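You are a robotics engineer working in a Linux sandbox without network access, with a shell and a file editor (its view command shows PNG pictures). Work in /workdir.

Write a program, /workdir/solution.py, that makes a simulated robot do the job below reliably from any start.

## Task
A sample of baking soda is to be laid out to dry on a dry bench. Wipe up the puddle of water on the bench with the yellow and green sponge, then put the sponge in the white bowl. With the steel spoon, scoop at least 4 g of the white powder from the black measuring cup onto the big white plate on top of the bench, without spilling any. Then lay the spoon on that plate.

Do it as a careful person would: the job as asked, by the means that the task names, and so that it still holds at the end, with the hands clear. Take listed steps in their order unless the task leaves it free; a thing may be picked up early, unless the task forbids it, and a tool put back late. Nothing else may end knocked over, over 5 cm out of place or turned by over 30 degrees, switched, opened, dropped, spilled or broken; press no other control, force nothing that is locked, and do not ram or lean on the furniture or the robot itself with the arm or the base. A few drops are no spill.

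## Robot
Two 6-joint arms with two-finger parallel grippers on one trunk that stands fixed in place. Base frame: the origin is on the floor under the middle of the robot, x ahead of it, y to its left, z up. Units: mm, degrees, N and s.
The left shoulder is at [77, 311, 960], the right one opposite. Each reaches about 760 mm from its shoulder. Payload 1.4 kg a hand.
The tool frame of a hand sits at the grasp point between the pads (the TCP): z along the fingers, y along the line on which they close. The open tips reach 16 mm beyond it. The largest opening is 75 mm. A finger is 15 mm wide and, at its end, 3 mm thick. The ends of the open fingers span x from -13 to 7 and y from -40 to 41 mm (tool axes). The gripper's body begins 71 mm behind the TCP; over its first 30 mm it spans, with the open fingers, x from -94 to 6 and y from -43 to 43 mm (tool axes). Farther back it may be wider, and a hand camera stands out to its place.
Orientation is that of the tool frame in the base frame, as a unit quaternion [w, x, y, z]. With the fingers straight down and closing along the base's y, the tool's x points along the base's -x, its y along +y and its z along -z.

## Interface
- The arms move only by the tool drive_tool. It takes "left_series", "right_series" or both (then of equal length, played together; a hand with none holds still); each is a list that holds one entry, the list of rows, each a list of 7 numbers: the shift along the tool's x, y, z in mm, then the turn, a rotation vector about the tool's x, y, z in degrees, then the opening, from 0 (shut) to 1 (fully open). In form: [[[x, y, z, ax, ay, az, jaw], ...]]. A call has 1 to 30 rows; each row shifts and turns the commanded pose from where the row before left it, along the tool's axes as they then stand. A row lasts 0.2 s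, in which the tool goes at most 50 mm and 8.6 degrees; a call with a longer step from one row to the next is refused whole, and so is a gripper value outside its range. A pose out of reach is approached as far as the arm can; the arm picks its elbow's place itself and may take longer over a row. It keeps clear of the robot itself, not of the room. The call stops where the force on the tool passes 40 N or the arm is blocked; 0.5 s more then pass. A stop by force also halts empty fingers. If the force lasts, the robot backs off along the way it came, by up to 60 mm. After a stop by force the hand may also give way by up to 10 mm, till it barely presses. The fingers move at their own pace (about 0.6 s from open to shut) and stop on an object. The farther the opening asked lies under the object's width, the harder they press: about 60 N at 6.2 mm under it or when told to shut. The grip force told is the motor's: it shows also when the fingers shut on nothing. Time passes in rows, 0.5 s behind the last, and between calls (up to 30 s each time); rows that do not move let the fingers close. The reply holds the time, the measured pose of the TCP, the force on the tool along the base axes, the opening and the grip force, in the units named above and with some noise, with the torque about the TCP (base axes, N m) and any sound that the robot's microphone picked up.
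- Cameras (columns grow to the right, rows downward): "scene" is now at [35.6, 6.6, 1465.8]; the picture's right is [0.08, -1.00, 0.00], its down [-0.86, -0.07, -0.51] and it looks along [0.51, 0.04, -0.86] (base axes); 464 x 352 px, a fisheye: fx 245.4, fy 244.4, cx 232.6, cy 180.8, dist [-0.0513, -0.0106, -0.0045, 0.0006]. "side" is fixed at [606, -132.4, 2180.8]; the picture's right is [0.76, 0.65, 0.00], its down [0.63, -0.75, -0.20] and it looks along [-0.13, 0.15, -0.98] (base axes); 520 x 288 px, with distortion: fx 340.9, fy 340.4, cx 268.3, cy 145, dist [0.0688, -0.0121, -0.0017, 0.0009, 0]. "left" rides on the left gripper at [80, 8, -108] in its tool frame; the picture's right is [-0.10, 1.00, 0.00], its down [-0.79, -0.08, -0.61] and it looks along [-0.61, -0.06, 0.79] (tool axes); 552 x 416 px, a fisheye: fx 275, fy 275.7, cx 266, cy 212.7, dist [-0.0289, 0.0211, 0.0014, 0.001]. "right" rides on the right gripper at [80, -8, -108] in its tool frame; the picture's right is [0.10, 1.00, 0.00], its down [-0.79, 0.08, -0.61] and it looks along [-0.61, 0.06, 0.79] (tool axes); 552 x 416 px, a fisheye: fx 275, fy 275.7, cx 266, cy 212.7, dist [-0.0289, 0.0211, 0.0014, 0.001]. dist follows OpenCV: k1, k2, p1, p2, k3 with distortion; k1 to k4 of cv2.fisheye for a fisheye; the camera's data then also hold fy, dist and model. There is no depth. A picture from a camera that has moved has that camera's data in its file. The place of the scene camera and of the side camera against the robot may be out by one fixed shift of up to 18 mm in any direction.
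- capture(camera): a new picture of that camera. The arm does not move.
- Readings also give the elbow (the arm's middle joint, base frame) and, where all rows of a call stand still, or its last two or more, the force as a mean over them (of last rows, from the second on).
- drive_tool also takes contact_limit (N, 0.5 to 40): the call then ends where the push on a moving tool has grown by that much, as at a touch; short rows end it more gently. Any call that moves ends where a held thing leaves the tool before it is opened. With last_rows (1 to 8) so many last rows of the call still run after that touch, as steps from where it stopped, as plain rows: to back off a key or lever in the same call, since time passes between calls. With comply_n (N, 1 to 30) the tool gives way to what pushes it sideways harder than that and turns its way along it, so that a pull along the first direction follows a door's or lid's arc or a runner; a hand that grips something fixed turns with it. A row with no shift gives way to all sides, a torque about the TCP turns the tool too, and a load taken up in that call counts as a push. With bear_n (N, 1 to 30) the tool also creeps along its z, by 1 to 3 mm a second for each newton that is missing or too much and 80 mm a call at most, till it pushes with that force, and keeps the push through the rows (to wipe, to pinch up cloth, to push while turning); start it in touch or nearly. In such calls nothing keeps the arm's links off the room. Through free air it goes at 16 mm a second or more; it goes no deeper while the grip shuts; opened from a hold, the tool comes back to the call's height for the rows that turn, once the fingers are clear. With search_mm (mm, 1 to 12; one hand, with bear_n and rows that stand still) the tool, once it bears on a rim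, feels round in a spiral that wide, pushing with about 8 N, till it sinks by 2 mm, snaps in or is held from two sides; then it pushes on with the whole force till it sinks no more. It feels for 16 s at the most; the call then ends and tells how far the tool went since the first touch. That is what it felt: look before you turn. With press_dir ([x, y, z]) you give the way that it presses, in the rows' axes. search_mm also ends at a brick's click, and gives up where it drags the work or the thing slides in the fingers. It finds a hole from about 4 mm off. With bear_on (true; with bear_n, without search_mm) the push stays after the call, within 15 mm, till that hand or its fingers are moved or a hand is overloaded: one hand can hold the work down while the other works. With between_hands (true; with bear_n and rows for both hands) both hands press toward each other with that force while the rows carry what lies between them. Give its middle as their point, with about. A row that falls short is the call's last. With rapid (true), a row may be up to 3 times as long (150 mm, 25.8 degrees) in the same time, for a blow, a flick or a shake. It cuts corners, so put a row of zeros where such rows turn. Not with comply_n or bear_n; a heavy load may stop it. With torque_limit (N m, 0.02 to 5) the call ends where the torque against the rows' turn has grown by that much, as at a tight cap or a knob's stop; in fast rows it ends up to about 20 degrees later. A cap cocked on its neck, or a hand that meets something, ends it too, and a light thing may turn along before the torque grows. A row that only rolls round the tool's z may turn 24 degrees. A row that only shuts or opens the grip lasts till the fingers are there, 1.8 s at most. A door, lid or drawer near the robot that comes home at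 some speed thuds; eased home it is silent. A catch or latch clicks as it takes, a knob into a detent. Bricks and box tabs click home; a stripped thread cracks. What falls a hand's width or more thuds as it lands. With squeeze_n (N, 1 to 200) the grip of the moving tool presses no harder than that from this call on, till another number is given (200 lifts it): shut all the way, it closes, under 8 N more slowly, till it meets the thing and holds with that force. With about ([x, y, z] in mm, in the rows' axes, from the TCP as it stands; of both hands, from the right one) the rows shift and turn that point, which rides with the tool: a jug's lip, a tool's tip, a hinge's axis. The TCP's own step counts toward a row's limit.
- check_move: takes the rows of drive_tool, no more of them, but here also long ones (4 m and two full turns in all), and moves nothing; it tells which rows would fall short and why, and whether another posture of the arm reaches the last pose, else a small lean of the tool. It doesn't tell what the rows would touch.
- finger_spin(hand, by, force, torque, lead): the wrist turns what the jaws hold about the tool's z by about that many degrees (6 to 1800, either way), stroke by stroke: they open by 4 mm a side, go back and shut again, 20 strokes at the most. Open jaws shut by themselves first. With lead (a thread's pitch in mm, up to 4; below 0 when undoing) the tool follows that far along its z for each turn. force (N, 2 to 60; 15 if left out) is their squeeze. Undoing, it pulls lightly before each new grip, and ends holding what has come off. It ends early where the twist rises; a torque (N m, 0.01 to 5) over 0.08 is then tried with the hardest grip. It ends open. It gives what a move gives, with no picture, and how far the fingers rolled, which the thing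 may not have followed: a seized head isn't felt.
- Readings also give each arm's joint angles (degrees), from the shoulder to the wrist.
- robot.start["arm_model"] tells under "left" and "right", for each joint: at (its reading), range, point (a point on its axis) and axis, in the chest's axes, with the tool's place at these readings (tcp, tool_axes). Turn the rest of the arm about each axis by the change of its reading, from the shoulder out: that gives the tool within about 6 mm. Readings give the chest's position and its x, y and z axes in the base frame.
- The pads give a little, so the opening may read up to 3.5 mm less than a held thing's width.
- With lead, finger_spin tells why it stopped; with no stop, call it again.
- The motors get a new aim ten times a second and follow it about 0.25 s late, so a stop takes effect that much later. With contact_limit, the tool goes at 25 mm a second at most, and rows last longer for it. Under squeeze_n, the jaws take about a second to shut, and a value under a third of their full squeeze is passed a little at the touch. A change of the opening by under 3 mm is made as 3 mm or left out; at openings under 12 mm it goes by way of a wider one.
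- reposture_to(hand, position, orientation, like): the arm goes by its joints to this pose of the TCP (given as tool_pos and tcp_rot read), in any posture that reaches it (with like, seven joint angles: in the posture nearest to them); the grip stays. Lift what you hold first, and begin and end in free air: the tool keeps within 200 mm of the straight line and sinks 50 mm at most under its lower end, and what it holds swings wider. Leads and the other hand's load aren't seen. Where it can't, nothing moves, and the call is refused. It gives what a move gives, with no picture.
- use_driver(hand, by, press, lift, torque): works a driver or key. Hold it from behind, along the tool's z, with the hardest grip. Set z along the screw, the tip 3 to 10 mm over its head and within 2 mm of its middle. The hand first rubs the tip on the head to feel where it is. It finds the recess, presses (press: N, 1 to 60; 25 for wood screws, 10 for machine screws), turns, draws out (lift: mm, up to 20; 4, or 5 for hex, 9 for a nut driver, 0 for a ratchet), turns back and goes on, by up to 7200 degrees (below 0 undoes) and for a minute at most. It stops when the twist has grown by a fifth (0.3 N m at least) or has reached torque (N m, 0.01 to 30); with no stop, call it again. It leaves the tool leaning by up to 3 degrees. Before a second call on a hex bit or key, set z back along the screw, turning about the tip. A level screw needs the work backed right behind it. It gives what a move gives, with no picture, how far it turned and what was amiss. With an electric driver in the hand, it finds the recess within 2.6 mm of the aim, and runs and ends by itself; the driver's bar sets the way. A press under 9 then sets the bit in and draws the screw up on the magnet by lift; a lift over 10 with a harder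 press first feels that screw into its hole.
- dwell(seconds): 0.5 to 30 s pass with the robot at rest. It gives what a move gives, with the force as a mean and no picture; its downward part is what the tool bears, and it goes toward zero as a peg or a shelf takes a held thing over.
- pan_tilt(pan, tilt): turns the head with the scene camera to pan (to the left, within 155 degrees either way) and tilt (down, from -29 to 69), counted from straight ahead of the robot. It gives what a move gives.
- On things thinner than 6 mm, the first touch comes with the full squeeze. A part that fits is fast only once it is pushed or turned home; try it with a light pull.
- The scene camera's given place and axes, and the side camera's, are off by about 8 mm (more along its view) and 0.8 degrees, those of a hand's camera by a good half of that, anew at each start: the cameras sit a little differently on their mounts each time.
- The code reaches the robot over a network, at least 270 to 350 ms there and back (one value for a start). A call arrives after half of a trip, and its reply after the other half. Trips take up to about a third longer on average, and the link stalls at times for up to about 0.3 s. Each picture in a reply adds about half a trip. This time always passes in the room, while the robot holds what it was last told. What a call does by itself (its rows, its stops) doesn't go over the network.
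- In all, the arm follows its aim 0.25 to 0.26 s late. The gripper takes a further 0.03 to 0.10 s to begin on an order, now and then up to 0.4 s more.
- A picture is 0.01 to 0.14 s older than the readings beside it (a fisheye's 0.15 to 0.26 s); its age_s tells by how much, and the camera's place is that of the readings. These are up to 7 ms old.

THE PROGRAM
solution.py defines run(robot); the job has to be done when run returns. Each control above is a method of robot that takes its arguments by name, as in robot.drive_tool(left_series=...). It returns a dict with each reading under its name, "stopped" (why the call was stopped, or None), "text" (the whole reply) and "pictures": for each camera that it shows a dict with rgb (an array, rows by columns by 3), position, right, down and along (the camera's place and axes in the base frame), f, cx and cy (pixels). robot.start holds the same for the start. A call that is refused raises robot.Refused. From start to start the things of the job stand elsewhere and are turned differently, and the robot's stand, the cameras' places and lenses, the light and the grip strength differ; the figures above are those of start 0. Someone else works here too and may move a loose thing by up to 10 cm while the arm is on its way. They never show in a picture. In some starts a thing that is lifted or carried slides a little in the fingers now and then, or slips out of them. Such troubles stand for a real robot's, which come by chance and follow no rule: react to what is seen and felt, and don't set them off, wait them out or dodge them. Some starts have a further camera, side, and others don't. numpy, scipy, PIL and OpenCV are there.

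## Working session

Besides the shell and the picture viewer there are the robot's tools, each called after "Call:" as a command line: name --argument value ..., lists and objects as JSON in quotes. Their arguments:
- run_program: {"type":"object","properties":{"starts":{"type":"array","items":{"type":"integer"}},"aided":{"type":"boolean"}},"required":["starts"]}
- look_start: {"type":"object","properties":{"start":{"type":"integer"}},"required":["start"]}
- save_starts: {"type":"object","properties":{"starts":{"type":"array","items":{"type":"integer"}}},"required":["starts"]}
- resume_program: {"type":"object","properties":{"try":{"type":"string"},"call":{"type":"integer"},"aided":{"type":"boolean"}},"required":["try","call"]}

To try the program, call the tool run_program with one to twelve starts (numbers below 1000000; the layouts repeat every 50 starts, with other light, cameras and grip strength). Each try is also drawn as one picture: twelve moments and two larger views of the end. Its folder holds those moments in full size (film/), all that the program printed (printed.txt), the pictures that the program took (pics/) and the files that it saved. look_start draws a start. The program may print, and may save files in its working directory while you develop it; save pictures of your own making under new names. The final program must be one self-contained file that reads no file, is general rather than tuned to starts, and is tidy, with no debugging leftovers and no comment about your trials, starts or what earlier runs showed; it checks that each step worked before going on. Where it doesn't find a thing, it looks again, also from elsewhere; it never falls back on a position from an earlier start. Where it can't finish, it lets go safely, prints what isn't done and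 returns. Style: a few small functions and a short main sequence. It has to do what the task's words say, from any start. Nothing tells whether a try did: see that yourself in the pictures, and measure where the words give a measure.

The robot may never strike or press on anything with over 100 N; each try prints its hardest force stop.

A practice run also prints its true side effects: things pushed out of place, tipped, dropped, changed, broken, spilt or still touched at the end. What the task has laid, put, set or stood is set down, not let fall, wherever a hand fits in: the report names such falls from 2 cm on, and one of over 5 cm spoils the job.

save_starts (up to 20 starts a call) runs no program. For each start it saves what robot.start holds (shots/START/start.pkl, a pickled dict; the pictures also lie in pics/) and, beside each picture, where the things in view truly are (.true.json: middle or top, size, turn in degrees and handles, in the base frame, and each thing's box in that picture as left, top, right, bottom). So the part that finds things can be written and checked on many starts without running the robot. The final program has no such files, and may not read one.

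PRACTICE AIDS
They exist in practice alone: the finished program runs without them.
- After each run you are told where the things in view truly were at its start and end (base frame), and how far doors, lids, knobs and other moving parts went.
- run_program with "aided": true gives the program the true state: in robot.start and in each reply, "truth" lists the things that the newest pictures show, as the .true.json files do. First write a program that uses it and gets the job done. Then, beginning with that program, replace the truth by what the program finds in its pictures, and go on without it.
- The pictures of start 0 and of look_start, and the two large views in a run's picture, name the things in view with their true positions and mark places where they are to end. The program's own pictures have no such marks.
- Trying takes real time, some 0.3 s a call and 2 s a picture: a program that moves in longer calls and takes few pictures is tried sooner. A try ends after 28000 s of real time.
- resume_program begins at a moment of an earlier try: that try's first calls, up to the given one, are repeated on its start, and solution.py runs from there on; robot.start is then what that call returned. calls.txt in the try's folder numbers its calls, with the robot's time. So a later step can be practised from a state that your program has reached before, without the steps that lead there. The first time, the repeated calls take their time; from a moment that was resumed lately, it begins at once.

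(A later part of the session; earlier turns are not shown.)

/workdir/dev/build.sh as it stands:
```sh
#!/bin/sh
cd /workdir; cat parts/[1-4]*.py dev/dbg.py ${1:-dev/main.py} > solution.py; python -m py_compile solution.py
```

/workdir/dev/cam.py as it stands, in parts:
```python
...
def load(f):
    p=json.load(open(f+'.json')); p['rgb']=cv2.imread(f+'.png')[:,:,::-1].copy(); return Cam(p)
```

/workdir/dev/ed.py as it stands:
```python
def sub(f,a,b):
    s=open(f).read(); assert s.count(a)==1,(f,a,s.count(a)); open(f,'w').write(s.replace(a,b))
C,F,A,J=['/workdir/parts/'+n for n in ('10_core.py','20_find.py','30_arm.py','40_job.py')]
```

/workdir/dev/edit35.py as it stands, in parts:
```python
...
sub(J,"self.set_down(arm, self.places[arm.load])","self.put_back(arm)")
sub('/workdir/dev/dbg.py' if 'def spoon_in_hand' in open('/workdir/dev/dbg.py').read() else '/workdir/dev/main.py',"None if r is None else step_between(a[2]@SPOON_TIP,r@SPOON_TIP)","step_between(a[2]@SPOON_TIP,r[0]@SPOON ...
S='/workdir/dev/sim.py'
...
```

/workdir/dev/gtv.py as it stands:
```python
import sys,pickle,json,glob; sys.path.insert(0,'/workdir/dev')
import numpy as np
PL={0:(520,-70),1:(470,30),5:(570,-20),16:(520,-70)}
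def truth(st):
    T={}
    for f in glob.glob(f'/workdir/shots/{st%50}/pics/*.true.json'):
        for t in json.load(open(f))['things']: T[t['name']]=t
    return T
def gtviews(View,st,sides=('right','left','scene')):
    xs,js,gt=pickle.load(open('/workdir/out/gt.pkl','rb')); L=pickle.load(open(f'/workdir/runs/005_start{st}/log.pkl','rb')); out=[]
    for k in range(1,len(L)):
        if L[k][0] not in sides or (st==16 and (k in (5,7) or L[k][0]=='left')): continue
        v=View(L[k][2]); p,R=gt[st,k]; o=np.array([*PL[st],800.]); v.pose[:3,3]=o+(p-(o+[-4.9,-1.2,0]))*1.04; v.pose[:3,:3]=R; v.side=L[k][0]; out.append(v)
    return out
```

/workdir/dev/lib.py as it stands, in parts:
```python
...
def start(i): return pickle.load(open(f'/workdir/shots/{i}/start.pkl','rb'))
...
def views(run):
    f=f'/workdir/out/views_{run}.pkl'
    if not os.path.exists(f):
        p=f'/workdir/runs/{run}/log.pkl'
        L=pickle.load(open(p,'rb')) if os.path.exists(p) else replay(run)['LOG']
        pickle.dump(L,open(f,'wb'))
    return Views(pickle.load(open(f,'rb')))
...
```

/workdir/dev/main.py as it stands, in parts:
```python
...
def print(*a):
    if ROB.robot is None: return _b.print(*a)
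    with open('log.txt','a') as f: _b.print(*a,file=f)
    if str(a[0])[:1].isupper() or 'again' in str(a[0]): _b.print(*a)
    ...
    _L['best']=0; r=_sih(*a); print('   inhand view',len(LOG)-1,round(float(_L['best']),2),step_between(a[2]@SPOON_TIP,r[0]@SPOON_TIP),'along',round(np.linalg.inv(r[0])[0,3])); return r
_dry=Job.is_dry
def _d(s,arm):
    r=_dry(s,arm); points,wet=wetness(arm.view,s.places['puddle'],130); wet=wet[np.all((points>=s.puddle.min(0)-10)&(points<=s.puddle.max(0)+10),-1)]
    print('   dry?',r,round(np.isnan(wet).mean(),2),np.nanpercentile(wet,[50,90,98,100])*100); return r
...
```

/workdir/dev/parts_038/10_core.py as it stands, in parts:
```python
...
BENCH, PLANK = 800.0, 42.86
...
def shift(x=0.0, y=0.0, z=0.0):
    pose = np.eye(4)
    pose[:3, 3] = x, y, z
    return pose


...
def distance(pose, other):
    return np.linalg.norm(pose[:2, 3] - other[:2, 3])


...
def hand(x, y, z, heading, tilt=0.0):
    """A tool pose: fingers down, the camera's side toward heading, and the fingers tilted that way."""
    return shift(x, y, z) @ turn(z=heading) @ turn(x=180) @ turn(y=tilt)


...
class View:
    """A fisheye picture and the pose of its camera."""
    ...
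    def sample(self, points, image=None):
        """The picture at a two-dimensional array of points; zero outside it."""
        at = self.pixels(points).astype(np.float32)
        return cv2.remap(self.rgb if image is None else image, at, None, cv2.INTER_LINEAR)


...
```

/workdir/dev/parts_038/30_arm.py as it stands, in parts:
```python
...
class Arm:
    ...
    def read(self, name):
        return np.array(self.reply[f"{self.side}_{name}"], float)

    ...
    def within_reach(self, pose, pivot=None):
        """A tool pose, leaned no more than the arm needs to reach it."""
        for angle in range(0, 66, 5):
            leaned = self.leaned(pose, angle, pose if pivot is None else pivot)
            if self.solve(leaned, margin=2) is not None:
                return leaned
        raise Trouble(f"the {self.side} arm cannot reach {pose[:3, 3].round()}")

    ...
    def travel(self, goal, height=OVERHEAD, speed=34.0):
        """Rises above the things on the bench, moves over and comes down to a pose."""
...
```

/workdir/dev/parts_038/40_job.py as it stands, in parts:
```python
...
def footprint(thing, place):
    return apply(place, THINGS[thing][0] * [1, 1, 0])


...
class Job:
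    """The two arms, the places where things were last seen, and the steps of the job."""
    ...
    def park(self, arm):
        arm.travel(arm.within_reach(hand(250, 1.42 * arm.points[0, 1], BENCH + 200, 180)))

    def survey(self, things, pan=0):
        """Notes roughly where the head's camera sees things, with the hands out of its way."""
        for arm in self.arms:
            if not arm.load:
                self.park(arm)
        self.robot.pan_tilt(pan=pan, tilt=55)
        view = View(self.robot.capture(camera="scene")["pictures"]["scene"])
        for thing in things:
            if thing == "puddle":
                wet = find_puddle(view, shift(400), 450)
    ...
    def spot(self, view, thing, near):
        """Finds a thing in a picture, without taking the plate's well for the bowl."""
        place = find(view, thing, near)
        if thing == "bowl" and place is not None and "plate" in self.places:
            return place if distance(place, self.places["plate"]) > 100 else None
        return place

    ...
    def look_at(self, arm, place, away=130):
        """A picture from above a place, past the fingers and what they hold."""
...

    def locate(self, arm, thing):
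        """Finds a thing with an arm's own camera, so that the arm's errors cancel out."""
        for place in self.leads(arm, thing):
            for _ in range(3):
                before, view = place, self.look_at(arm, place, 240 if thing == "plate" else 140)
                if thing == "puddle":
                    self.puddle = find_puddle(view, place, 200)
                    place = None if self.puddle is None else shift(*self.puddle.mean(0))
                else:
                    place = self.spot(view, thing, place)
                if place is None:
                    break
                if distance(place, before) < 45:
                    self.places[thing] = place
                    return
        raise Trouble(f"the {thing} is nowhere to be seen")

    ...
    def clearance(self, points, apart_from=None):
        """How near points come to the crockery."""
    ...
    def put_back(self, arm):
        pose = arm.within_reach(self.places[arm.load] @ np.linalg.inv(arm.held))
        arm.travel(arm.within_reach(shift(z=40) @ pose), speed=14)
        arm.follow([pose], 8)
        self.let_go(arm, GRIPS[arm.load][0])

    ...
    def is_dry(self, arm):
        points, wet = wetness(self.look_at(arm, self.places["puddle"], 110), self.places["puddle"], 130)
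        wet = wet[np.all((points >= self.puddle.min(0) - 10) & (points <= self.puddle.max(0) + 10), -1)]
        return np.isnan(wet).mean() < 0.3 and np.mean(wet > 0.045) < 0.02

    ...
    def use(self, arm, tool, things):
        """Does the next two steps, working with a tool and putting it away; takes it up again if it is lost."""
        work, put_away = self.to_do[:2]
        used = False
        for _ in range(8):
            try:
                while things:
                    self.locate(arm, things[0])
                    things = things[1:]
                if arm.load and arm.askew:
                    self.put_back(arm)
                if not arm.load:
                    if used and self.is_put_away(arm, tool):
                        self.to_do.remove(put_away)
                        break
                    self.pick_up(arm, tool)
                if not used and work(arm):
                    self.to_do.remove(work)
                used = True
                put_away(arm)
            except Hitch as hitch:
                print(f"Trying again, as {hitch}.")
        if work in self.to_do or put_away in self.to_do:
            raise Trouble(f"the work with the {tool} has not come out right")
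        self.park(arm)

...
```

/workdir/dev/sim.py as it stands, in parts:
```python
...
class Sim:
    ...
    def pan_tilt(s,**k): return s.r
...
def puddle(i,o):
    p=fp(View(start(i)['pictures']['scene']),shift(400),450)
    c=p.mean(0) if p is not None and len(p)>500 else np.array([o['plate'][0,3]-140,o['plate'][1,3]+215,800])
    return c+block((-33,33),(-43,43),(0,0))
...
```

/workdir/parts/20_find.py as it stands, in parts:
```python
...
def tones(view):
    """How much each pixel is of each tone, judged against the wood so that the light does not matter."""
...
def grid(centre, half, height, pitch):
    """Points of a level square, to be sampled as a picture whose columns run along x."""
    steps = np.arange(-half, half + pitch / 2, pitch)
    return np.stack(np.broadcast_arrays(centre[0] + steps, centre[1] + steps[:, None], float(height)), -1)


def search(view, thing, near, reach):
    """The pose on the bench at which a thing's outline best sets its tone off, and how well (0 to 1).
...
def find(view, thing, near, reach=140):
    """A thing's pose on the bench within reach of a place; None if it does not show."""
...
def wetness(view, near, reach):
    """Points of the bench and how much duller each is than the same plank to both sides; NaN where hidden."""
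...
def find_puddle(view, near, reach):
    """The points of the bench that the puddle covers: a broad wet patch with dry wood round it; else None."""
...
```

View /workdir/out/a.png

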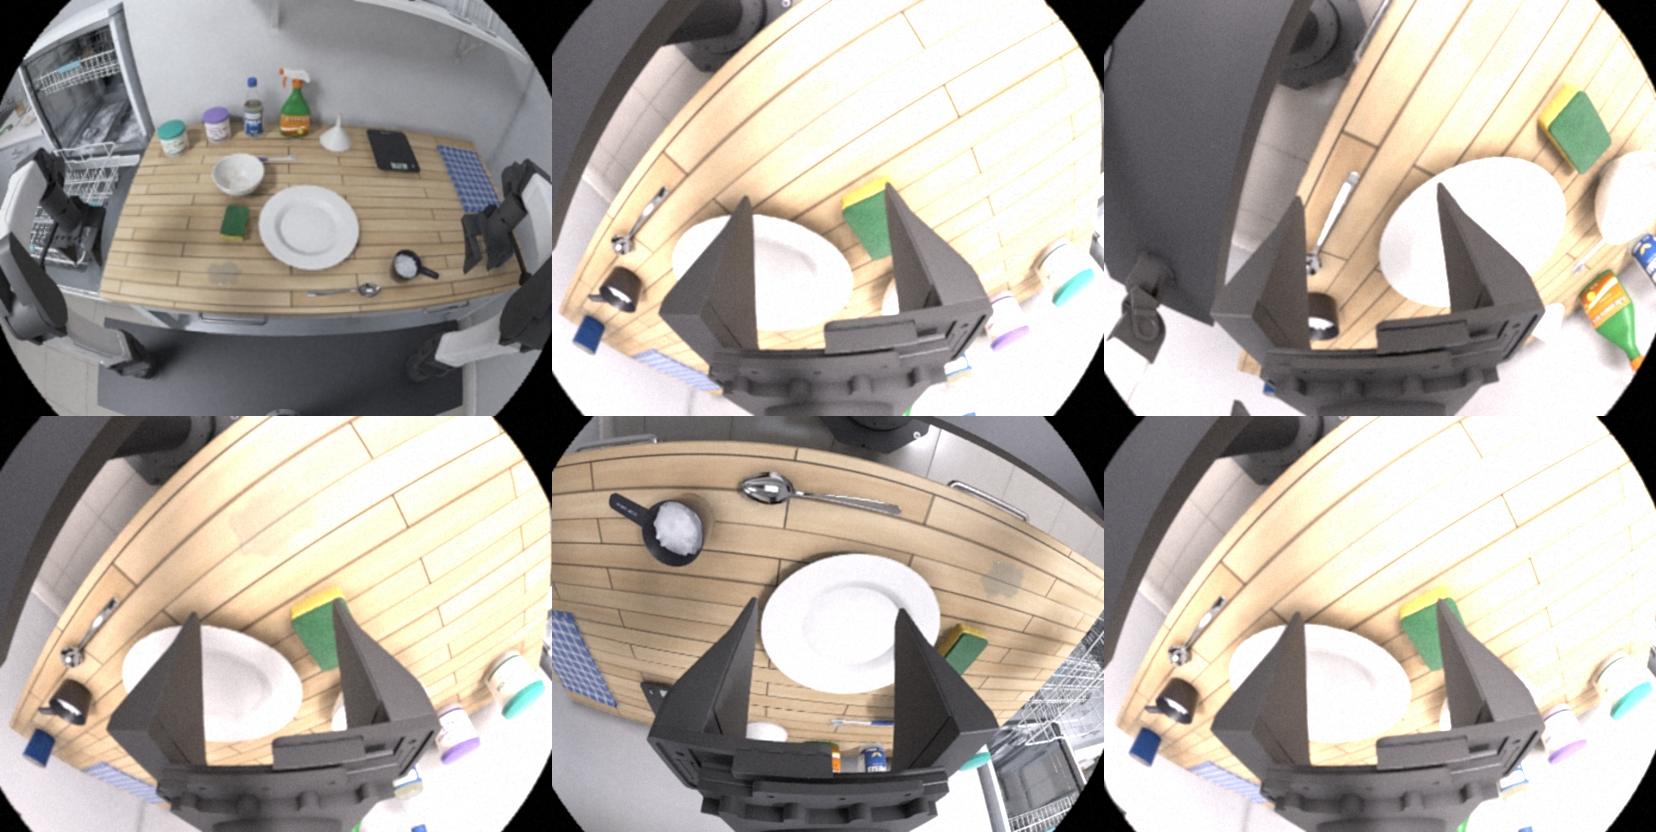

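```bash
cd /workdir && cat > dev/t42.py <<'EOF'
exec(open('/workdir/dev/lib.py').read())
import re
rows=[]
for r in sorted(glob.glob('/workdir/runs/03[2-8]_start*')):
    if not os.path.exists(r+'/calls.pkl'): continue
    C=pickle.load(open(r+'/calls.pkl','rb'))
    c=[c for c in C if c[0]=='capture' and c[1]['camera']=='scene']
    if not c: continue
    p=dict(c[0][2]['pictures']['scene']); p['rgb']=cv2.imdecode(p['rgb'],1); v=View(p)
    log=open(r+'/log.txt').read()
    m=re.search(r'find plate view (\d+) \[\s*(\S+)\s+(\S+)',log); k=int(m[1]); P=shift(float(m[2]),float(m[3]),800)
    pl=find(v,'plate',P)
    if pl is None: print(r,'no plate'); continue
    off=(P-pl)[:3,3]; v.pose=shift(*off)@v.pose
    w=find_puddle(v,shift(400),450)
    if w is None: print(r,'no puddle'); continue
    near=shift(*w.mean(0)); w=find_puddle(v,near,200)
    V=views(os.path.basename(r)); h=None; b=[]
    for j in range(k+1,min(k+5,len(V))):
        u=V[j]
        if distance(u.tool,near)<40:
            h=find_puddle(u,near,200); b=u.sample(grid(near[:2,3],80,BENCH,4.),u.tones['burnt']).mean(); break
    pts,wet=wetness(v,near,130); box=np.all((pts>=w.min(0)-10)&(pts<=w.max(0)+10),-1)
    f=np.mean(wet[box]>0.045); dry=[]
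    for d in ((0,130),(0,-130),(0,260),(110,200)):
        n2=shift(*d)@near; pts,wet2=wetness(v,n2,130); x=wet2[box[:wet2.shape[0],:wet2.shape[1]]]
        if np.isnan(x).mean()<.3: dry.append(round(100*np.mean(x>0.045),1))
    print(os.path.basename(r)[9:],'off',off[:2].round(),'d',None if h is None else np.r_[(w.min(0)-h.min(0))[:2],(w.max(0)-h.max(0))[:2]].round(),'burnt',np.round(b,2),np.round(v.sample(grid(near[:2,3],80,BENCH,4.),v.tones['burnt']).mean(),2),'wet%',round(100*f),'nan',round(100*np.isnan(wet[box]).mean()),'dry%',*dry)
EOF
python3 dev/t42.py 2>&1 | sed 's/  */ /g'
```

```text
121 off [ 14. -11.] d [ 8. -6. 10. -2.] burnt 0.0 0.0 wet% 42 nan 0 dry% 0.0 0.0 4.0 0.0
122 off [-34. 6.] d None burnt [] 0.0 wet% 50 nan 0 dry% 0.0 0.0 1.9 0.0
124 off [-28. -33.] d [ 6. -8. 20. -8.] burnt 0.0 0.0 wet% 51 nan 0 dry% 0.0 0.0 0.1 0.0
125 off [ 14. -28.] d [2. 0. 6. 2.] burnt 0.0 0.0 wet% 49 nan 0 dry% 0.0 0.0 0.0 0.0
126 off [ -5. -19.] d [ 4. -2. 4. -2.] burnt 0.0 0.0 wet% 49 nan 0 dry% 0.0 0.0 2.5 0.5
127 off [ 47. -10.] d [ 24. -16. 28. -18.] burnt 0.0 0.0 wet% 45 nan 0 dry% 0.0 0.0 0.0 2.7
128 off [12. -8.] d [ 6. -4. 10. -4.] burnt 0.0 0.0 wet% 47 nan 0 dry% 0.0 1.5 0.2 0.0
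129 off [-11. 6.] d [-2. -2. 2. -2.] burnt 0.0 0.0 wet% 51 nan 0 dry% 0.0 0.0 0.0 0.0
130 off [ 7. -19.] d [ 4. -4. 8. -6.] burnt 0.0 0.0 wet% 52 nan 0 dry% 0.0 0.0 0.0 1.2
131 off [ 9. -17.] d [ 8. -6. 8. -6.] burnt 0.0 0.0 wet% 48 nan 0 dry% 0.0 0.0 0.0 0.0
132 off [-9. 15.] d [ 4. -8. 8. -10.] burnt 0.0 0.0 wet% 47 nan 0 dry% 0.0 0.0 1.2 0.0
133 off [ 23. -16.] d [ 6. 0. 6. -4.] burnt 0.0 0.0 wet% 50 nan 0 dry% 0.0 0.0 0.0 0.0
134 off [ 12. -20.] d [ 0. -2. 4. -2.] burnt 0.0 0.0 wet% 50 nan 0 dry% 0.0 0.0 0.0
135 off [11. -9.] d [ 6. -2. 6. -4.] burnt 0.0 0.0 wet% 51 nan 0 dry% 0.0 0.6 0.0
136 off [16. -5.] d [ 6. 0. 10. 2.] burnt 0.0 0.0 wet% 48 nan 0 dry% 0.0 0.0 0.0 0.2
137 off [ 2. -12.] d [ 8. -4. 6. -8.] burnt 0.0 0.0 wet% 49 nan 0 dry% 0.0 0.0 0.0 0.0
138 off [8. 8.] d None burnt [] 0.64 wet% 37 nan 20 dry% 11.9
140 off [ 1. -5.] d [4. 0. 4. 2.] burnt 0.0 0.0 wet% 52 nan 0 dry% 0.0 0.0 0.0 0.0
141 off [-34. -2.] d [-122. -20. -132. -42.] burnt 0.84 0.0 wet% 49 nan 0 dry% 0.0 0.0 0.0 0.1
142 off [20. -4.] d [ 8. -2. 10. -4.] burnt 0.0 0.0 wet% 46 nan 0 dry% 0.0 0.0 0.0 0.0
143 off [51. 3.] d [-4. -4. -4. -4.] burnt 0.0 0.0 wet% 51 nan 0 dry% 0.0 0.0 0.5 0.6
145 off [46. -5.] d None burnt [] 0.0 wet% 50 nan 0 dry% 0.0 0.0 0.9 0.0
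146 off [ 30. -12.] d [ 0. -2. 4. -2.] burnt 0.0 0.0 wet% 49 nan 0 dry% 0.0 0.0 0.0
163 off [17. 5.] d [2. 0. 6. 2.] burnt 0.0 0.0 wet% 50 nan 0 dry% 0.0 0.1 0.0 0.0
14 off [-19. -17.] d [-4. -6. 0. -8.] burnt 0.0 0.0 wet% 48 nan 0 dry% 0.0 0.0 0.0 0.0
15 off [-10. -3.] d [-4. 6. 4. 8.] burnt 0.0 0.0 wet% 50 nan 0 dry% 0.0 0.0 0.0 0.0
20 off [-2. 15.] d [ 0. 0. 14. -2.] burnt 0.0 0.0 wet% 45 nan 0 dry% 0.0 0.0 0.0 0.0
4 off [ -1. -20.] d [ 6. -6. 10. -6.] burnt 0.0 0.0 wet% 45 nan 0 dry% 0.0 0.0 0.0 0.0
42 off [-4. -1.] d [4. 0. 6. 2.] burnt 0.0 0.0 wet% 48 nan 0 dry% 0.0 0.0 0.0 0.0
45 off [31. -9.] d [4. 2. 6. 0.] burnt 0.0 0.0 wet% 51 nan 0 dry% 0.0 0.0 0.3 0.0
12 off [ 24. -31.] d [-6. -2. -4. -2.] burnt 0.0 0.0 wet% 52 nan 0 dry% 0.0 0.0 0.0 1.9
26 off [-19. 0.] d [ 0. 0. -4. -2.] burnt 0.0 0.0 wet% 50 nan 0 dry% 0.0 0.0 0.4 0.2
38 off [ 1. -1.] d [ 4. 2. 8. -4.] burnt 0.0 0.0 wet% 48 nan 0 dry% 0.0 0.0 2.0 0.0
42 off [-4. -1.] d [4. 0. 6. 0.] burnt 0.0 0.0 wet% 48 nan 0 dry% 0.0 0.0 0.0 0.0
45 off [31. -9.] d [4. 0. 6. 0.] burnt 0.0 0.0 wet% 51 nan 0 dry% 0.0 0.0 0.2 0.0
47 off [18. 10.] d [ 2. 0. 4. -4.] burnt 0.0 0.0 wet% 47 nan 0 dry% 0.0 0.1 0.0 0.4
48 off [ -3. -16.] d [-10. 2. -4. 6.] burnt 0.0 0.0 wet% 48 nan 0 dry% 0.0 0.0 0.0
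49 off [ -3. -12.] d [ 10. -10. 8. -14.] burnt 0.0 0.0 wet% 49 nan 0 dry% 0.0 0.0 0.0 0.0
42 off [-4. -1.] d [4. 0. 6. 2.] burnt 0.0 0.0 wet% 48 nan 0 dry% 0.0 0.0 0.0 0.0
2 off [ 25. -12.] d [ 8. -8. 18. -8.] burnt 0.0 0.0 wet% 47 nan 0 dry% 0.0 0.0 0.0 0.0
35 off [-3. 9.] d [ 4. -6. 18. -10.] burnt 0.0 0.0 wet% 49 nan 0 dry% 0.0 2.4 0.0
9 off [ 5. 11.] d [ 12. -6. 10. -14.] burnt 0.0 0.0 wet% 48 nan 0 dry% 0.0 5.3 0.0 0.0
151 off [12. -8.] d [ 2. -2. 4. 0.] burnt 0.0 0.0 wet% 49 nan 0 dry% 0.0 0.0 0.0 0.0
153 off [18. 13.] d [ 4. 0. 6. -6.] burnt 0.0 0.0 wet% 49 nan 0 dry% 0.0 0.0 0.0 0.0
156 off [-2. -9.] d [-4. 0. 0. 0.] burnt 0.01 0.0 wet% 48 nan 0 dry% 0.0 0.0 0.0 0.0
157 off [ 6. -16.] d [2. 0. 6. 0.] burnt 0.0 0.0 wet% 49 nan 0 dry% 0.0 0.0 0.5 0.0
158 off [14. 0.] d [ 0. 0. 16. -2.] burnt 0.0 0.0 wet% 45 nan 0 dry% 0.0 0.0 1.9 0.0
160 off [-24. -3.] d [-2. -4. -2. -4.] burnt 0.0 0.0 wet% 49 nan 0 dry% 0.0 0.0 0.4 0.0
161 off [-13. -19.] d [ 6. -6. 12. -6.] burnt 0.0 0.0 wet% 50 nan 0 dry% 0.0 0.0 0.0 0.0
167 off [20. 4.] d [ 4. -4. 6. -2.] burnt 0.0 0.0 wet% 45 nan 0 dry% 0.0 0.0 0.0 0.0
168 off [20. 0.] d [12. -6. 12. -6.] burnt 0.0 0.0 wet% 48 nan 0 dry% 0.0 0.0 0.0 0.0
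169 off [2. 8.] d [ 74. 146. 84. 154.] burnt 0.97 0.0 wet% 44 nan 0 dry% 0.0 0.0 0.0 0.0
171 off [-14. -21.] d [ 2. -2. 6. 0.] burnt 0.0 0.0 wet% 46 nan 0 dry% 0.0 0.0 0.1 0.1
172 off [ 3. -32.] d [ 6. -2. 12. -6.] burnt 0.0 0.0 wet% 49 nan 0 dry% 0.0 0.0 0.0 0.0
```

```bash
cd /workdir && python3 - <<'EOF'
exec(open('/workdir/dev/lib.py').read())
T=truth(0); print(list(T))
for n in T:
    if any(w in n for w in ('spill','puddle','water','sponge','bowl','spoon','cup','plate')):
        P=np.array([truth(i)[n].get('centre',truth(i)[n].get('top'))[:2] for i in range(50) if n in truth(i)]); print(n,len(P),P.min(0),P.max(0))
L=[]
for i in range(50):
    s=start(i); v=View(s['pictures']['scene']); pts=grid((450,0),700,800,5.); w=v.sample(pts,v.wood.astype(np.float32))>.5
    w=ndimage.binary_opening(w,iterations=3); rows=w[:,(pts[0,:,0]>330)&(pts[0,:,0]<600)].mean(1)>.3; y=pts[rows,0,1]
    cols=w[abs(pts[:,0,1])<300].mean(0)>.3; x=pts[0,cols,0]; L.append((y.min(),y.max(),x.min(),x.max()))
print(np.percentile(L,[0,10,50,90,100],axis=0))
EOF
```

```text
['sponge', 'used cereal bowl', 'spoon', 'measuring cup', 'dinner plate', 'cutlery basket']
sponge 50 [407. 129.] [575. 415.]
used cereal bowl 50 [574. 130.] [724. 330.]
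spoon 50 [ 250. -243.] [404.  35.]
measuring cup 50 [ 307. -340.] [ 593. -165.]
dinner plate 50 [465. -70.] [570.  30.]
[[-695.   465.   210.   825. ]
 [-615.5  504.5  220.   874.5]
 [-517.5  550.   265.   975. ]
 [-393.5  595.5  320.  1031.5]
 [-355.   630.   325.  1065. ]]
```

```bash
cd /workdir && sed -e "s/    pl=find(v,'plate',P)/    sn=pose_from_seams(v); v.pose=v.pose if sn is None else sn; print(sn is not None,end=' '); pl=find(v,'plate',P)/" -e "s/,'burnt',np.round(b,2).*/)/" dev/t42.py > dev/t43.py; python3 dev/t43.py 2>&1 | sed 's/  */ /g; s/\.//g' | paste - - - 
```

```text
True 121 off [-11 -13] d [ 6 -2 8 2]	True 122 off [-20 3] d [-2 0 0 -2]	True 124 off [ -5 -21] d [ 4 -8 18 -8]
True 125 off [ 33 -19] d [4 0 6 2]	True 126 off [-15 -12] d [ 2 -2 4 0]	True 127 off [ 26 -22] d [ 22 -16 28 -14]
True 128 off [-8 -5] d [ 0 -2 6 -2]	True 129 off [-3 4] d [-4 0 2 0]	True 130 off [ 8 -8] d [ 2 -2 6 -2]
True 131 off [ 1 -11] d [2 0 4 0]	True 132 off [-17 11] d None	True 133 off [-8 -9] d [0 2 2 4]
True 134 off [ -5 -14] d [-2 0 4 0]	True 135 off [-10 -8] d [0 2 2 4]	True 136 off [ 3 -5] d [ 6 -4 8 -2]
True 137 off [-20 -1] d [ 0 0 -2 -4]	True 138 off [ 4 11] d None	True 140 off [12 -2] d [2 0 2 0]
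True 141 off [-49 -5] d [-124 -14 -136 -36]	True 142 off [-4 -4] d [ 4 0 8 -2]	True 143 off [70 10] d [-2 -2 0 -2]
True 145 off [58 9] d None	True 146 off [46 -5] d [2 0 4 2]	True 163 off [8 6] d [0 0 2 4]
True 14 off [-18 -18] d [ 2 -4 4 -4]	True 15 off [-7 9] d [-2 2 6 4]	True 20 off [-10 12] d [ 2 -2 16 -4]
True 4 off [-10 -17] d [ 0 -6 6 -6]	True 42 off [-7 -3] d [ 4 -2 6 0]	True 45 off [58 3] d [4 2 6 0]
True 12 off [ 30 -13] d [-2 0 0 -2]	True 26 off [-16 3] d [4 0 0 0]	True 38 off [ 2 -6] d [ 0 4 4 -2]
True 42 off [-6 -2] d [ 4 -2 6 -2]	True 45 off [16 1] d [ 6 0 4 -2]	True 47 off [-2 5] d [0 2 2 2]
True 48 off [23 1] d [0 4 2 4]	True 49 off [-11 -2] d [ 4 -2 4 -4]	True 42 off [-7 -3] d [ 4 -2 6 0]
True 2 off [39 -3] d [ 4 -6 16 -4]	True 35 off [-9 10] d [-2 0 14 0]	True 9 off [-41 9] d [ 0 2 2 -2]
True 151 off [ 9 -8] d [ 4 -2 6 0]	True 153 off [-1 14] d [0 2 4 0]	True 156 off [-2 -7] d [-2 2 2 2]
True 157 off [ 38 -13] d [ 4 -2 6 0]	True 158 off [27 -1] d [ 0 0 14 0]	True 160 off [-13 -2] d [ 0 0 2 -2]
True 161 off [ -0 -13] d [ 2 -4 8 -4]	True 167 off [32 -1] d [ 0 -2 4 0]	True 168 off [4 5] d [ 4 -4 4 -4]
True 169 off [-13 11] d [ 72 148 82 152]	True 171 off [-12 -5] d [2 0 6 2]	True 172 off [-20 -25] d [-2 0 6 0]
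```

```bash
cd /workdir && cat > dev/e.py <<'EOF'
exec(open('/workdir/dev/ed.py').read())
sub(J,'''        arm.travel(arm.within_reach(hand(250, 1.42 * arm.points[0, 1], BENCH + 200, 180)))

    def survey(self, things, pan=0):
        """Notes roughly where the head's camera sees things, with the hands out of its way."""
        for arm in self.arms:
            if not arm.load:
                self.park(arm)
        self.robot.pan_tilt(pan=pan, tilt=55)
        view = View(self.robot.capture(camera="scene")["pictures"]["scene"])
        for thing in things:
''','''        arm.travel(arm.within_reach(hand(420 if arm.load else 250, 1.42 * arm.points[0, 1], BENCH + 200, 180)))

    def look_round(self, pan=0.0):
        """A picture from the head, with the hands out of its way."""
        for arm in self.arms:
            if arm.load != "spoon":
                self.park(arm)
        self.robot.pan_tilt(pan=pan, tilt=55)
        return View(self.robot.capture(camera="scene")["pictures"]["scene"])

    def survey(self, things, pan=0.0):
        """Notes roughly where the head's camera sees things."""
        view = self.look_round(pan)
        for thing in things:
''')
sub(J,'''    def locate(self, arm, thing):
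''','''    def look_for_water(self, arm, place, away):
        """A picture of the wood round a place: the hand's or, if that is burnt out, the head's."""
        def glare(view):
            return view.sample(grid(place[:2, 3], 60, BENCH, 4.0), view.tones["burnt"]).mean()

        close = self.look_at(arm, place, away)
        if glare(close) < 0.1:
            return close
        wide = self.look_round()
        plate = find(wide, "plate", self.places["plate"])
        if plate is not None:  # the plate shows how far the two cameras disagree
            wide.pose = shift(*(self.places["plate"] - plate)[:3, 3]) @ wide.pose
        return min(close, wide, key=glare)

    def locate(self, arm, thing):
''')
sub(J,'''                before, view = place, self.look_at(arm, place, 240 if thing == "plate" else 140)
                if thing == "puddle":
                    self.puddle = find_puddle(view, place, 200)
                    place = None if self.puddle is None else shift(*self.puddle.mean(0))
                else:
                    place = self.spot(view, thing, place)
''','''                before = place
                if thing == "puddle":
                    self.puddle = find_puddle(self.look_for_water(arm, place, 140), place, 200)
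                    place = None if self.puddle is None else shift(*self.puddle.mean(0))
                else:
                    place = self.spot(self.look_at(arm, place, 240 if thing == "plate" else 140), thing, place)
''')
sub(J,'''wetness(self.look_at(arm, self.places["puddle"], 110), self''','''wetness(self.look_for_water(arm, self.places["puddle"], 110), self''')
sub(J,'''        pose = arm.within_reach(self.places[arm.load] @ np.linalg.inv(arm.held))
''','''        """Lays the held tool where it was found; given room, a little farther from the bench's edge."""
        self.places[arm.load] = max((shift(x) @ self.places[arm.load] for x in (15, 0)),
                                    key=lambda place: min(self.clearance(footprint(arm.load, place)), 35))
        pose = arm.within_reach(self.places[arm.load] @ np.linalg.inv(arm.held))
''')
sub(J,'for _ in range(8):\n            try:','for _ in range(12):\n            try:')
f='/workdir/dev/main.py'
sub(f,'''_dry=Job.is_dry
def _d(s,arm):
    r=_dry(s,arm); points,wet=wetness(arm.view,s.places['puddle'],130);''','''_dry=Job.is_dry; _lfw=Job.look_for_water
def _lw(s,arm,*a):
    _L['water']=v=_lfw(s,arm,*a); print('   water view','hand' if v is arm.view else 'HEAD'); return v
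Job.look_for_water=_lw
def _d(s,arm):
    r=_dry(s,arm); points,wet=wetness(_L['water'],s.places['puddle'],130);''')
EOF
python3 dev/e.py && sh dev/build.sh && cat dev/sim.py | head -40 && python3 dev/sim.py "range(0,4)"; ls resume.json
```

```text
exec(open('/workdir/dev/lib.py').read())
import time,io,contextlib,traceback
class Sim:
    class Refused(Exception): pass
    def __init__(s,i,o):
        s.start=start(i); s.o=o; s.k={n:Arm(Fake(i),n) for n in ('left','right')}; s.aim={n:a.read_pose() for n,a in s.k.items()}
        s.r=dict(s.start); s.t=0; s.calls=0; s.worst={}; s.job=None; s.others=[(n,np.array(t['centre'][:2])*[1,1-2*MIRROR],min(t['size'][:2])/2+8,t['foot_top_z'][1]) for n,t in truth(i).items() if 'size' in t and n not in('sponge','used cereal bowl','spoon','measuring cup','dinner plate') and t['foot_top_z'][1]>830]; s.short=0; s.phase=''
    def pan_tilt(s,**k): return s.r
    def drive_tool(s,**k):
        side='left' if 'left_series' in k else 'right'; rows=k[side+'_series'][0]; a=s.k[side]; assert 1<=len(rows)<=30; s.calls+=1
        arm=s.job.arms[side=='right']
        for r in rows:
            assert np.linalg.norm(r[:3])<=50 and np.linalg.norm(r[3:6])<=8.6,r
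            s.aim[side]=p=s.aim[side]@shift(*r[:3])@turn(*r[3:6]); s.t+=.2
        s.t+=1
        s.r=dict(s.r); s.r['stopped']=None; s.r['time_s']=s.t
        s.r[side+'_finger_gap']=rows[-1][6]*75 or (47 if (side=='left')!=bool(MIRROR) else 8)
        return s.r
NAMES=dict(pick_up='pick_up',wipe_up_the_puddle='wipe',put_the_sponge_in_the_bowl='put_in_bowl',sight_spoon='sight_spoon',spoon_powder_onto_the_plate='spoon_powder',lay_the_spoon_on_the_plate='lay_spoon',park='park',locate='locate',approach='approach',look_at='look_at',is_put_away='check',put_back='set_down',draw_clear='draw')
def follow_hook(sim):
    old=Arm.drive
    def drive(arm,aims,**k):
        old(arm,aims,**k)
        sim.r[arm.side+'_tool_pos']=arm.aim[:3,3]; sim.r[arm.side+'_tcp_rot']=np.roll(Rotation.from_matrix(arm.aim[:3,:3]).as_quat(),1)
        j=arm.solve0(arm.aim)
        if j is None: raise RuntimeError('sim: end pose unreachable')
        sim.r[arm.side+'_joint angles']=np.insert(j,2,0)
        ph=[f.name for f in traceback.extract_stack() if f.name in NAMES]; ph=[NAMES[p] for p in ph]
        inner=ph[-1] if ph[-1] in('approach','look_at') else ''; ph=[p for p in ph if p not in('approach','look_at')][-1]
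        J=Job.__new__(Job); J.places=sim.o
        def note(k,c):
            if c<sim.worst.get(k,99): sim.worst[k]=c
        for p in aims:
            p=arm.correction(arm.solve0(p),arm.errors)@p if arm.errors.any() else p
            pts=apply(p,arm.bulk()); c=J.clearance(pts,None if inner else {'put_in_bowl':'bowl','lay_spoon':'plate'}.get(ph)); note(ph+inner[:1],min(c,pts[:,2].min()-800+10))
            if ph=='put_in_bowl':
                b=sim.o['bowl']; r=np.linalg.norm(pts[:,:2]-b[:2,3],axis=1); W=np.array([[74,867],[71,850],[63,832],[50,816]]); W=np.vstack([np.linspace(u,v,8) for u,v in zip(W,W[1:])])
                note('bowlwall',np.linalg.norm(np.c_[r,pts[:,2]][:,None]-W,axis=-1).min())
            if arm.load:
                ld=apply(p@arm.held,BULKS[arm.load])
0 [382. 155.] KeyError('burnt') ['use', 'locate', 'look_for_water', 'glare'] [] {} 27 0.2
1 [326. 234.] KeyError('burnt') ['use', 'locate', 'look_for_water', 'glare'] [] {} 28 0.2
2 [308. 201.] KeyError('burnt') ['use', 'locate', 'look_for_water', 'glare'] [] {} 30 0.2
3 [364. 194.] KeyError('burnt') ['use', 'locate', 'look_for_water', 'glare'] [] {} 27 0.2ls: cannot access 'resume.json': No such file or directory
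```

```bash
cd /workdir && sed -i 's/^class Sim:/Job.look_for_water=lambda s,*a: s.look_at(*a)\nclass Sim:/' dev/sim.py && python3 dev/sim.py "range(0,3)"; ls shots | wc -l; python3 - <<'EOF'
exec(open('/workdir/dev/lib.py').read())
for i in sorted(int(d) for d in os.listdir('/workdir/shots') if d.isdigit()):
    s=start(i); o={}
    for c in ('left','right','scene'):
        v=View(s['pictures'][c]); o[c]=(round(float(v.tones['burnt'][v.wood].mean()),2),int(np.median(v.rgb[v.wood][:,0])))
    if max(x[0] for x in o.values())>.12 or min(x[1] for x in o.values())<100: print(i,o)
EOF
```

```text
0 [382. 155.] ok [] {'pick_up': 9} 292 6.3
1 [326. 234.] ok [] {'pick_up': 9} 288 6.2
2 [308. 201.] ok [] {'pick_up': 9} 289 6.3
50
42 {'left': (0.0, 173), 'right': (0.44, 244), 'scene': (0.0, 137)}
```

Call:
save_starts --starts '[200,201,202,203,204,205,206,207,208,209,210,211,212,213,214,215,216,217,218,219]'

```text
shots/200: start.pkl, pics/000_scene.true.json, pics/000_right.true.json, pics/000_left.true.json, pics/000_side.true.json
shots/201: start.pkl, pics/000_scene.true.json, pics/000_right.true.json, pics/000_left.true.json, pics/000_side.true.json
shots/202: start.pkl, pics/000_scene.true.json, pics/000_right.true.json, pics/000_left.true.json, pics/000_side.true.json
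shots/203: start.pkl, pics/000_scene.true.json, pics/000_right.true.json, pics/000_left.true.json, pics/000_side.true.json
shots/204: start.pkl, pics/000_scene.true.json, pics/000_right.true.json, pics/000_left.true.json, pics/000_side.true.json
shots/205: start.pkl, pics/000_scene.true.json, pics/000_right.true.json, pics/000_left.true.json, pics/000_side.true.json
shots/206: start.pkl, pics/000_scene.true.json, pics/000_right.true.json, pics/000_left.true.json, pics/000_side.true.json
shots/207: start.pkl, pics/000_scene.true.json, pics/000_right.true.json, pics/000_left.true.json, pics/000_side.true.json
shots/208: start.pkl, pics/000_scene.true.json, pics/000_right.true.json, pics/000_left.true.json, pics/000_side.true.json
shots/209: start.pkl, pics/000_scene.true.json, pics/000_right.true.json, pics/000_left.true.json, pics/000_side.true.json
shots/210: start.pkl, pics/000_scene.true.json, pics/000_right.true.json, pics/000_left.true.json, pics/000_side.true.json
shots/211: start.pkl, pics/000_scene.true.json, pics/000_right.true.json, pics/000_left.true.json, pics/000_side.true.json
shots/212: start.pkl, pics/000_scene.true.json, pics/000_right.true.json, pics/000_left.true.json, pics/000_side.true.json
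shots/213: start.pkl, pics/000_scene.true.json, pics/000_right.true.json, pics/000_left.true.json, pics/000_side.true.json
shots/214: start.pkl, pics/000_scene.true.json, pics/000_right.true.json, pics/000_left.true.json, pics/000_side.true.json
shots/215: start.pkl, pics/000_scene.true.json, pics/000_right.true.json, pics/000_left.true.json, pics/000_side.true.json
shots/216: start.pkl, pics/000_scene.true.json, pics/000_right.true.json, pics/000_left.true.json, pics/000_side.true.json
shots/217: start.pkl, pics/000_scene.true.json, pics/000_right.true.json, pics/000_left.true.json, pics/000_side.true.json
shots/218: start.pkl, pics/000_scene.true.json, pics/000_right.true.json, pics/000_left.true.json, pics/000_side.true.json
shots/219: start.pkl, pics/000_scene.true.json, pics/000_right.true.json, pics/000_left.true.json, pics/000_side.true.json
```

Call:
save_starts --starts '[220,221,222,223,224,225,226,227,228,229,230,231,232,233,234,235,236,237,238,239]'

```text
shots/220: start.pkl, pics/000_scene.true.json, pics/000_right.true.json, pics/000_left.true.json, pics/000_side.true.json
shots/221: start.pkl, pics/000_scene.true.json, pics/000_right.true.json, pics/000_left.true.json, pics/000_side.true.json
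shots/222: start.pkl, pics/000_scene.true.json, pics/000_right.true.json, pics/000_left.true.json, pics/000_side.true.json
shots/223: start.pkl, pics/000_scene.true.json, pics/000_right.true.json, pics/000_left.true.json, pics/000_side.true.json
shots/224: start.pkl, pics/000_scene.true.json, pics/000_right.true.json, pics/000_left.true.json, pics/000_side.true.json
shots/225: start.pkl, pics/000_scene.true.json, pics/000_right.true.json, pics/000_left.true.json, pics/000_side.true.json
shots/226: start.pkl, pics/000_scene.true.json, pics/000_right.true.json, pics/000_left.true.json, pics/000_side.true.json
shots/227: start.pkl, pics/000_scene.true.json, pics/000_right.true.json, pics/000_left.true.json, pics/000_side.true.json
shots/228: start.pkl, pics/000_scene.true.json, pics/000_right.true.json, pics/000_left.true.json, pics/000_side.true.json
shots/229: start.pkl, pics/000_scene.true.json, pics/000_right.true.json, pics/000_left.true.json, pics/000_side.true.json
shots/230: start.pkl, pics/000_scene.true.json, pics/000_right.true.json, pics/000_left.true.json, pics/000_side.true.json
shots/231: start.pkl, pics/000_scene.true.json, pics/000_right.true.json, pics/000_left.true.json, pics/000_side.true.json
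shots/232: start.pkl, pics/000_scene.true.json, pics/000_right.true.json, pics/000_left.true.json, pics/000_side.true.json
shots/233: start.pkl, pics/000_scene.true.json, pics/000_right.true.json, pics/000_left.true.json, pics/000_side.true.json
shots/234: start.pkl, pics/000_scene.true.json, pics/000_right.true.json, pics/000_left.true.json, pics/000_side.true.json
shots/235: start.pkl, pics/000_scene.true.json, pics/000_right.true.json, pics/000_left.true.json, pics/000_side.true.json
shots/236: start.pkl, pics/000_scene.true.json, pics/000_right.true.json, pics/000_left.true.json, pics/000_side.true.json
shots/237: start.pkl, pics/000_scene.true.json, pics/000_right.true.json, pics/000_left.true.json, pics/000_side.true.json
shots/238: start.pkl, pics/000_scene.true.json, pics/000_right.true.json, pics/000_left.true.json, pics/000_side.true.json
shots/239: start.pkl, pics/000_scene.true.json, pics/000_right.true.json, pics/000_left.true.json, pics/000_side.true.json
```

Call:
save_starts --starts '[240,241,242,243,244,245,246,247,248,249,250,251,252,253,254,255,256,257,258,259]'

```text
shots/240: start.pkl, pics/000_scene.true.json, pics/000_right.true.json, pics/000_left.true.json, pics/000_side.true.json
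shots/241: start.pkl, pics/000_scene.true.json, pics/000_right.true.json, pics/000_left.true.json, pics/000_side.true.json
shots/242: start.pkl, pics/000_scene.true.json, pics/000_right.true.json, pics/000_left.true.json, pics/000_side.true.json
shots/243: start.pkl, pics/000_scene.true.json, pics/000_right.true.json, pics/000_left.true.json, pics/000_side.true.json
shots/244: start.pkl, pics/000_scene.true.json, pics/000_right.true.json, pics/000_left.true.json, pics/000_side.true.json
shots/245: start.pkl, pics/000_scene.true.json, pics/000_right.true.json, pics/000_left.true.json, pics/000_side.true.json
shots/246: start.pkl, pics/000_scene.true.json, pics/000_right.true.json, pics/000_left.true.json, pics/000_side.true.json
shots/247: start.pkl, pics/000_scene.true.json, pics/000_right.true.json, pics/000_left.true.json, pics/000_side.true.json
shots/248: start.pkl, pics/000_scene.true.json, pics/000_right.true.json, pics/000_left.true.json, pics/000_side.true.json
shots/249: start.pkl, pics/000_scene.true.json, pics/000_right.true.json, pics/000_left.true.json, pics/000_side.true.json
shots/250: start.pkl, pics/000_scene.true.json, pics/000_right.true.json, pics/000_left.true.json, pics/000_side.true.json
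shots/251: start.pkl, pics/000_scene.true.json, pics/000_right.true.json, pics/000_left.true.json, pics/000_side.true.json
shots/252: start.pkl, pics/000_scene.true.json, pics/000_right.true.json, pics/000_left.true.json, pics/000_side.true.json
shots/253: start.pkl, pics/000_scene.true.json, pics/000_right.true.json, pics/000_left.true.json, pics/000_side.true.json
shots/254: start.pkl, pics/000_scene.true.json, pics/000_right.true.json, pics/000_left.true.json, pics/000_side.true.json
shots/255: start.pkl, pics/000_scene.true.json, pics/000_right.true.json, pics/000_left.true.json, pics/000_side.true.json
shots/256: start.pkl, pics/000_scene.true.json, pics/000_right.true.json, pics/000_left.true.json, pics/000_side.true.json
shots/257: start.pkl, pics/000_scene.true.json, pics/000_right.true.json, pics/000_left.true.json, pics/000_side.true.json
shots/258: start.pkl, pics/000_scene.true.json, pics/000_right.true.json, pics/000_left.true.json, pics/000_side.true.json
shots/259: start.pkl, pics/000_scene.true.json, pics/000_right.true.json, pics/000_left.true.json, pics/000_side.true.json
```

Call:
save_starts --starts '[260,261,262,263,264,265,266,267,268,269,270,271,272,273,274,275,276,277,278,279]'

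```text
shots/260: start.pkl, pics/000_scene.true.json, pics/000_right.true.json, pics/000_left.true.json, pics/000_side.true.json
shots/261: start.pkl, pics/000_scene.true.json, pics/000_right.true.json, pics/000_left.true.json, pics/000_side.true.json
shots/262: start.pkl, pics/000_scene.true.json, pics/000_right.true.json, pics/000_left.true.json, pics/000_side.true.json
shots/263: start.pkl, pics/000_scene.true.json, pics/000_right.true.json, pics/000_left.true.json, pics/000_side.true.json
shots/264: start.pkl, pics/000_scene.true.json, pics/000_right.true.json, pics/000_left.true.json, pics/000_side.true.json
shots/265: start.pkl, pics/000_scene.true.json, pics/000_right.true.json, pics/000_left.true.json, pics/000_side.true.json
shots/266: start.pkl, pics/000_scene.true.json, pics/000_right.true.json, pics/000_left.true.json, pics/000_side.true.json
shots/267: start.pkl, pics/000_scene.true.json, pics/000_right.true.json, pics/000_left.true.json, pics/000_side.true.json
shots/268: start.pkl, pics/000_scene.true.json, pics/000_right.true.json, pics/000_left.true.json, pics/000_side.true.json
shots/269: start.pkl, pics/000_scene.true.json, pics/000_right.true.json, pics/000_left.true.json, pics/000_side.true.json
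shots/270: start.pkl, pics/000_scene.true.json, pics/000_right.true.json, pics/000_left.true.json, pics/000_side.true.json
shots/271: start.pkl, pics/000_scene.true.json, pics/000_right.true.json, pics/000_left.true.json, pics/000_side.true.json
shots/272: start.pkl, pics/000_scene.true.json, pics/000_right.true.json, pics/000_left.true.json, pics/000_side.true.json
shots/273: start.pkl, pics/000_scene.true.json, pics/000_right.true.json, pics/000_left.true.json, pics/000_side.true.json
shots/274: start.pkl, pics/000_scene.true.json, pics/000_right.true.json, pics/000_left.true.json, pics/000_side.true.json
shots/275: start.pkl, pics/000_scene.true.json, pics/000_right.true.json, pics/000_left.true.json, pics/000_side.true.json
shots/276: start.pkl, pics/000_scene.true.json, pics/000_right.true.json, pics/000_left.true.json, pics/000_side.true.json
shots/277: start.pkl, pics/000_scene.true.json, pics/000_right.true.json, pics/000_left.true.json, pics/000_side.true.json
shots/278: start.pkl, pics/000_scene.true.json, pics/000_right.true.json, pics/000_left.true.json, pics/000_side.true.json
shots/279: start.pkl, pics/000_scene.true.json, pics/000_right.true.json, pics/000_left.true.json, pics/000_side.true.json
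```

Call:
save_starts --starts '[280,281,282,283,284,285,286,287,288,289,290,291,292,293,294,295,296,297,298,299]'

```text
shots/280: start.pkl, pics/000_scene.true.json, pics/000_right.true.json, pics/000_left.true.json, pics/000_side.true.json
shots/281: start.pkl, pics/000_scene.true.json, pics/000_right.true.json, pics/000_left.true.json, pics/000_side.true.json
shots/282: start.pkl, pics/000_scene.true.json, pics/000_right.true.json, pics/000_left.true.json, pics/000_side.true.json
shots/283: start.pkl, pics/000_scene.true.json, pics/000_right.true.json, pics/000_left.true.json, pics/000_side.true.json
shots/284: start.pkl, pics/000_scene.true.json, pics/000_right.true.json, pics/000_left.true.json, pics/000_side.true.json
shots/285: start.pkl, pics/000_scene.true.json, pics/000_right.true.json, pics/000_left.true.json, pics/000_side.true.json
shots/286: start.pkl, pics/000_scene.true.json, pics/000_right.true.json, pics/000_left.true.json, pics/000_side.true.json
shots/287: start.pkl, pics/000_scene.true.json, pics/000_right.true.json, pics/000_left.true.json, pics/000_side.true.json
shots/288: start.pkl, pics/000_scene.true.json, pics/000_right.true.json, pics/000_left.true.json, pics/000_side.true.json
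shots/289: start.pkl, pics/000_scene.true.json, pics/000_right.true.json, pics/000_left.true.json, pics/000_side.true.json
shots/290: start.pkl, pics/000_scene.true.json, pics/000_right.true.json, pics/000_left.true.json, pics/000_side.true.json
shots/291: start.pkl, pics/000_scene.true.json, pics/000_right.true.json, pics/000_left.true.json, pics/000_side.true.json
shots/292: start.pkl, pics/000_scene.true.json, pics/000_right.true.json, pics/000_left.true.json, pics/000_side.true.json
shots/293: start.pkl, pics/000_scene.true.json, pics/000_right.true.json, pics/000_left.true.json, pics/000_side.true.json
shots/294: start.pkl, pics/000_scene.true.json, pics/000_right.true.json, pics/000_left.true.json, pics/000_side.true.json
shots/295: start.pkl, pics/000_scene.true.json, pics/000_right.true.json, pics/000_left.true.json, pics/000_side.true.json
shots/296: start.pkl, pics/000_scene.true.json, pics/000_right.true.json, pics/000_left.true.json, pics/000_side.true.json
shots/297: start.pkl, pics/000_scene.true.json, pics/000_right.true.json, pics/000_left.true.json, pics/000_side.true.json
shots/298: start.pkl, pics/000_scene.true.json, pics/000_right.true.json, pics/000_left.true.json, pics/000_side.true.json
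shots/299: start.pkl, pics/000_scene.true.json, pics/000_right.true.json, pics/000_left.true.json, pics/000_side.true.json
```

```bash
cd /workdir && cat > dev/t44.py <<'EOF'
exec(open('/workdir/dev/lib.py').read())
R=[]
for i in range(200,300):
    s=start(i)
    for c in ('left','right','scene'):
        v=View(s['pictures'][c]); w=v.rgb[v.wood]; m=np.median(w,0)
        g=v.rgb.mean(2); noise=np.median(abs(g-cv2.GaussianBlur(g,(0,0),1))[v.wood])/m.mean()
        sharp=np.percentile(abs(cv2.Laplacian(cv2.GaussianBlur(g,(0,0),.8),cv2.CV_32F))[v.wood],97)/m.mean()
        R.append((i,c,float(v.tones['burnt'][v.wood].mean()),m[0],np.log(m[0]/m[2]),2*np.log(m[1])-np.log(m[0]*m[2]),noise,sharp,v.wood.mean()))
for k,n,sg in ((2,'burnt',-1),(3,'dark',1),(4,'cold',1),(4,'warm',-1),(5,'green',-1),(5,'pink',1),(6,'noise',-1),(7,'blur',1),(8,'littlewood',1)):
    print(n,*[f'{r[0]}{r[1][0]}:{r[k]:.3g}' for r in sorted(R,key=lambda r:sg*r[k])[:8]])
EOF
python3 dev/t44.py
```

```text
burnt 205l:0.378 203s:0.322 203l:0.119 210l:0.0712 235l:0.0503 207r:0.0485 222l:0.0434 228r:0.0328
dark 294r:123 217r:125 204r:126 221r:128 218r:130 288l:130 242s:131 216r:132
cold 226s:0.0572 294l:0.167 238s:0.169 223l:0.188 257l:0.193 228l:0.194 272l:0.207 280l:0.213
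warm 258s:0.479 254s:0.472 214l:0.461 274r:0.46 299s:0.46 282l:0.459 278s:0.449 277s:0.449
green 226s:0.125 257l:0.118 249l:0.117 234l:0.116 222s:0.112 291r:0.111 258r:0.111 248l:0.11
pink 209l:-0.00434 229r:0.00941 222r:0.0131 245l:0.0171 210r:0.0205 246l:0.022 242r:0.0272 221r:0.0277
noise 298s:0.0284 296s:0.0264 261s:0.0252 214s:0.0246 234s:0.0241 215s:0.0241 205s:0.0236 240s:0.0235
blur 243r:0.0882 201l:0.0892 233l:0.0901 232r:0.0918 273r:0.0924 270r:0.0927 292r:0.0941 273l:0.096
littlewood 296s:0.115 298s:0.116 205s:0.118 261s:0.12 211s:0.126 262s:0.128 281s:0.128 241s:0.131
```

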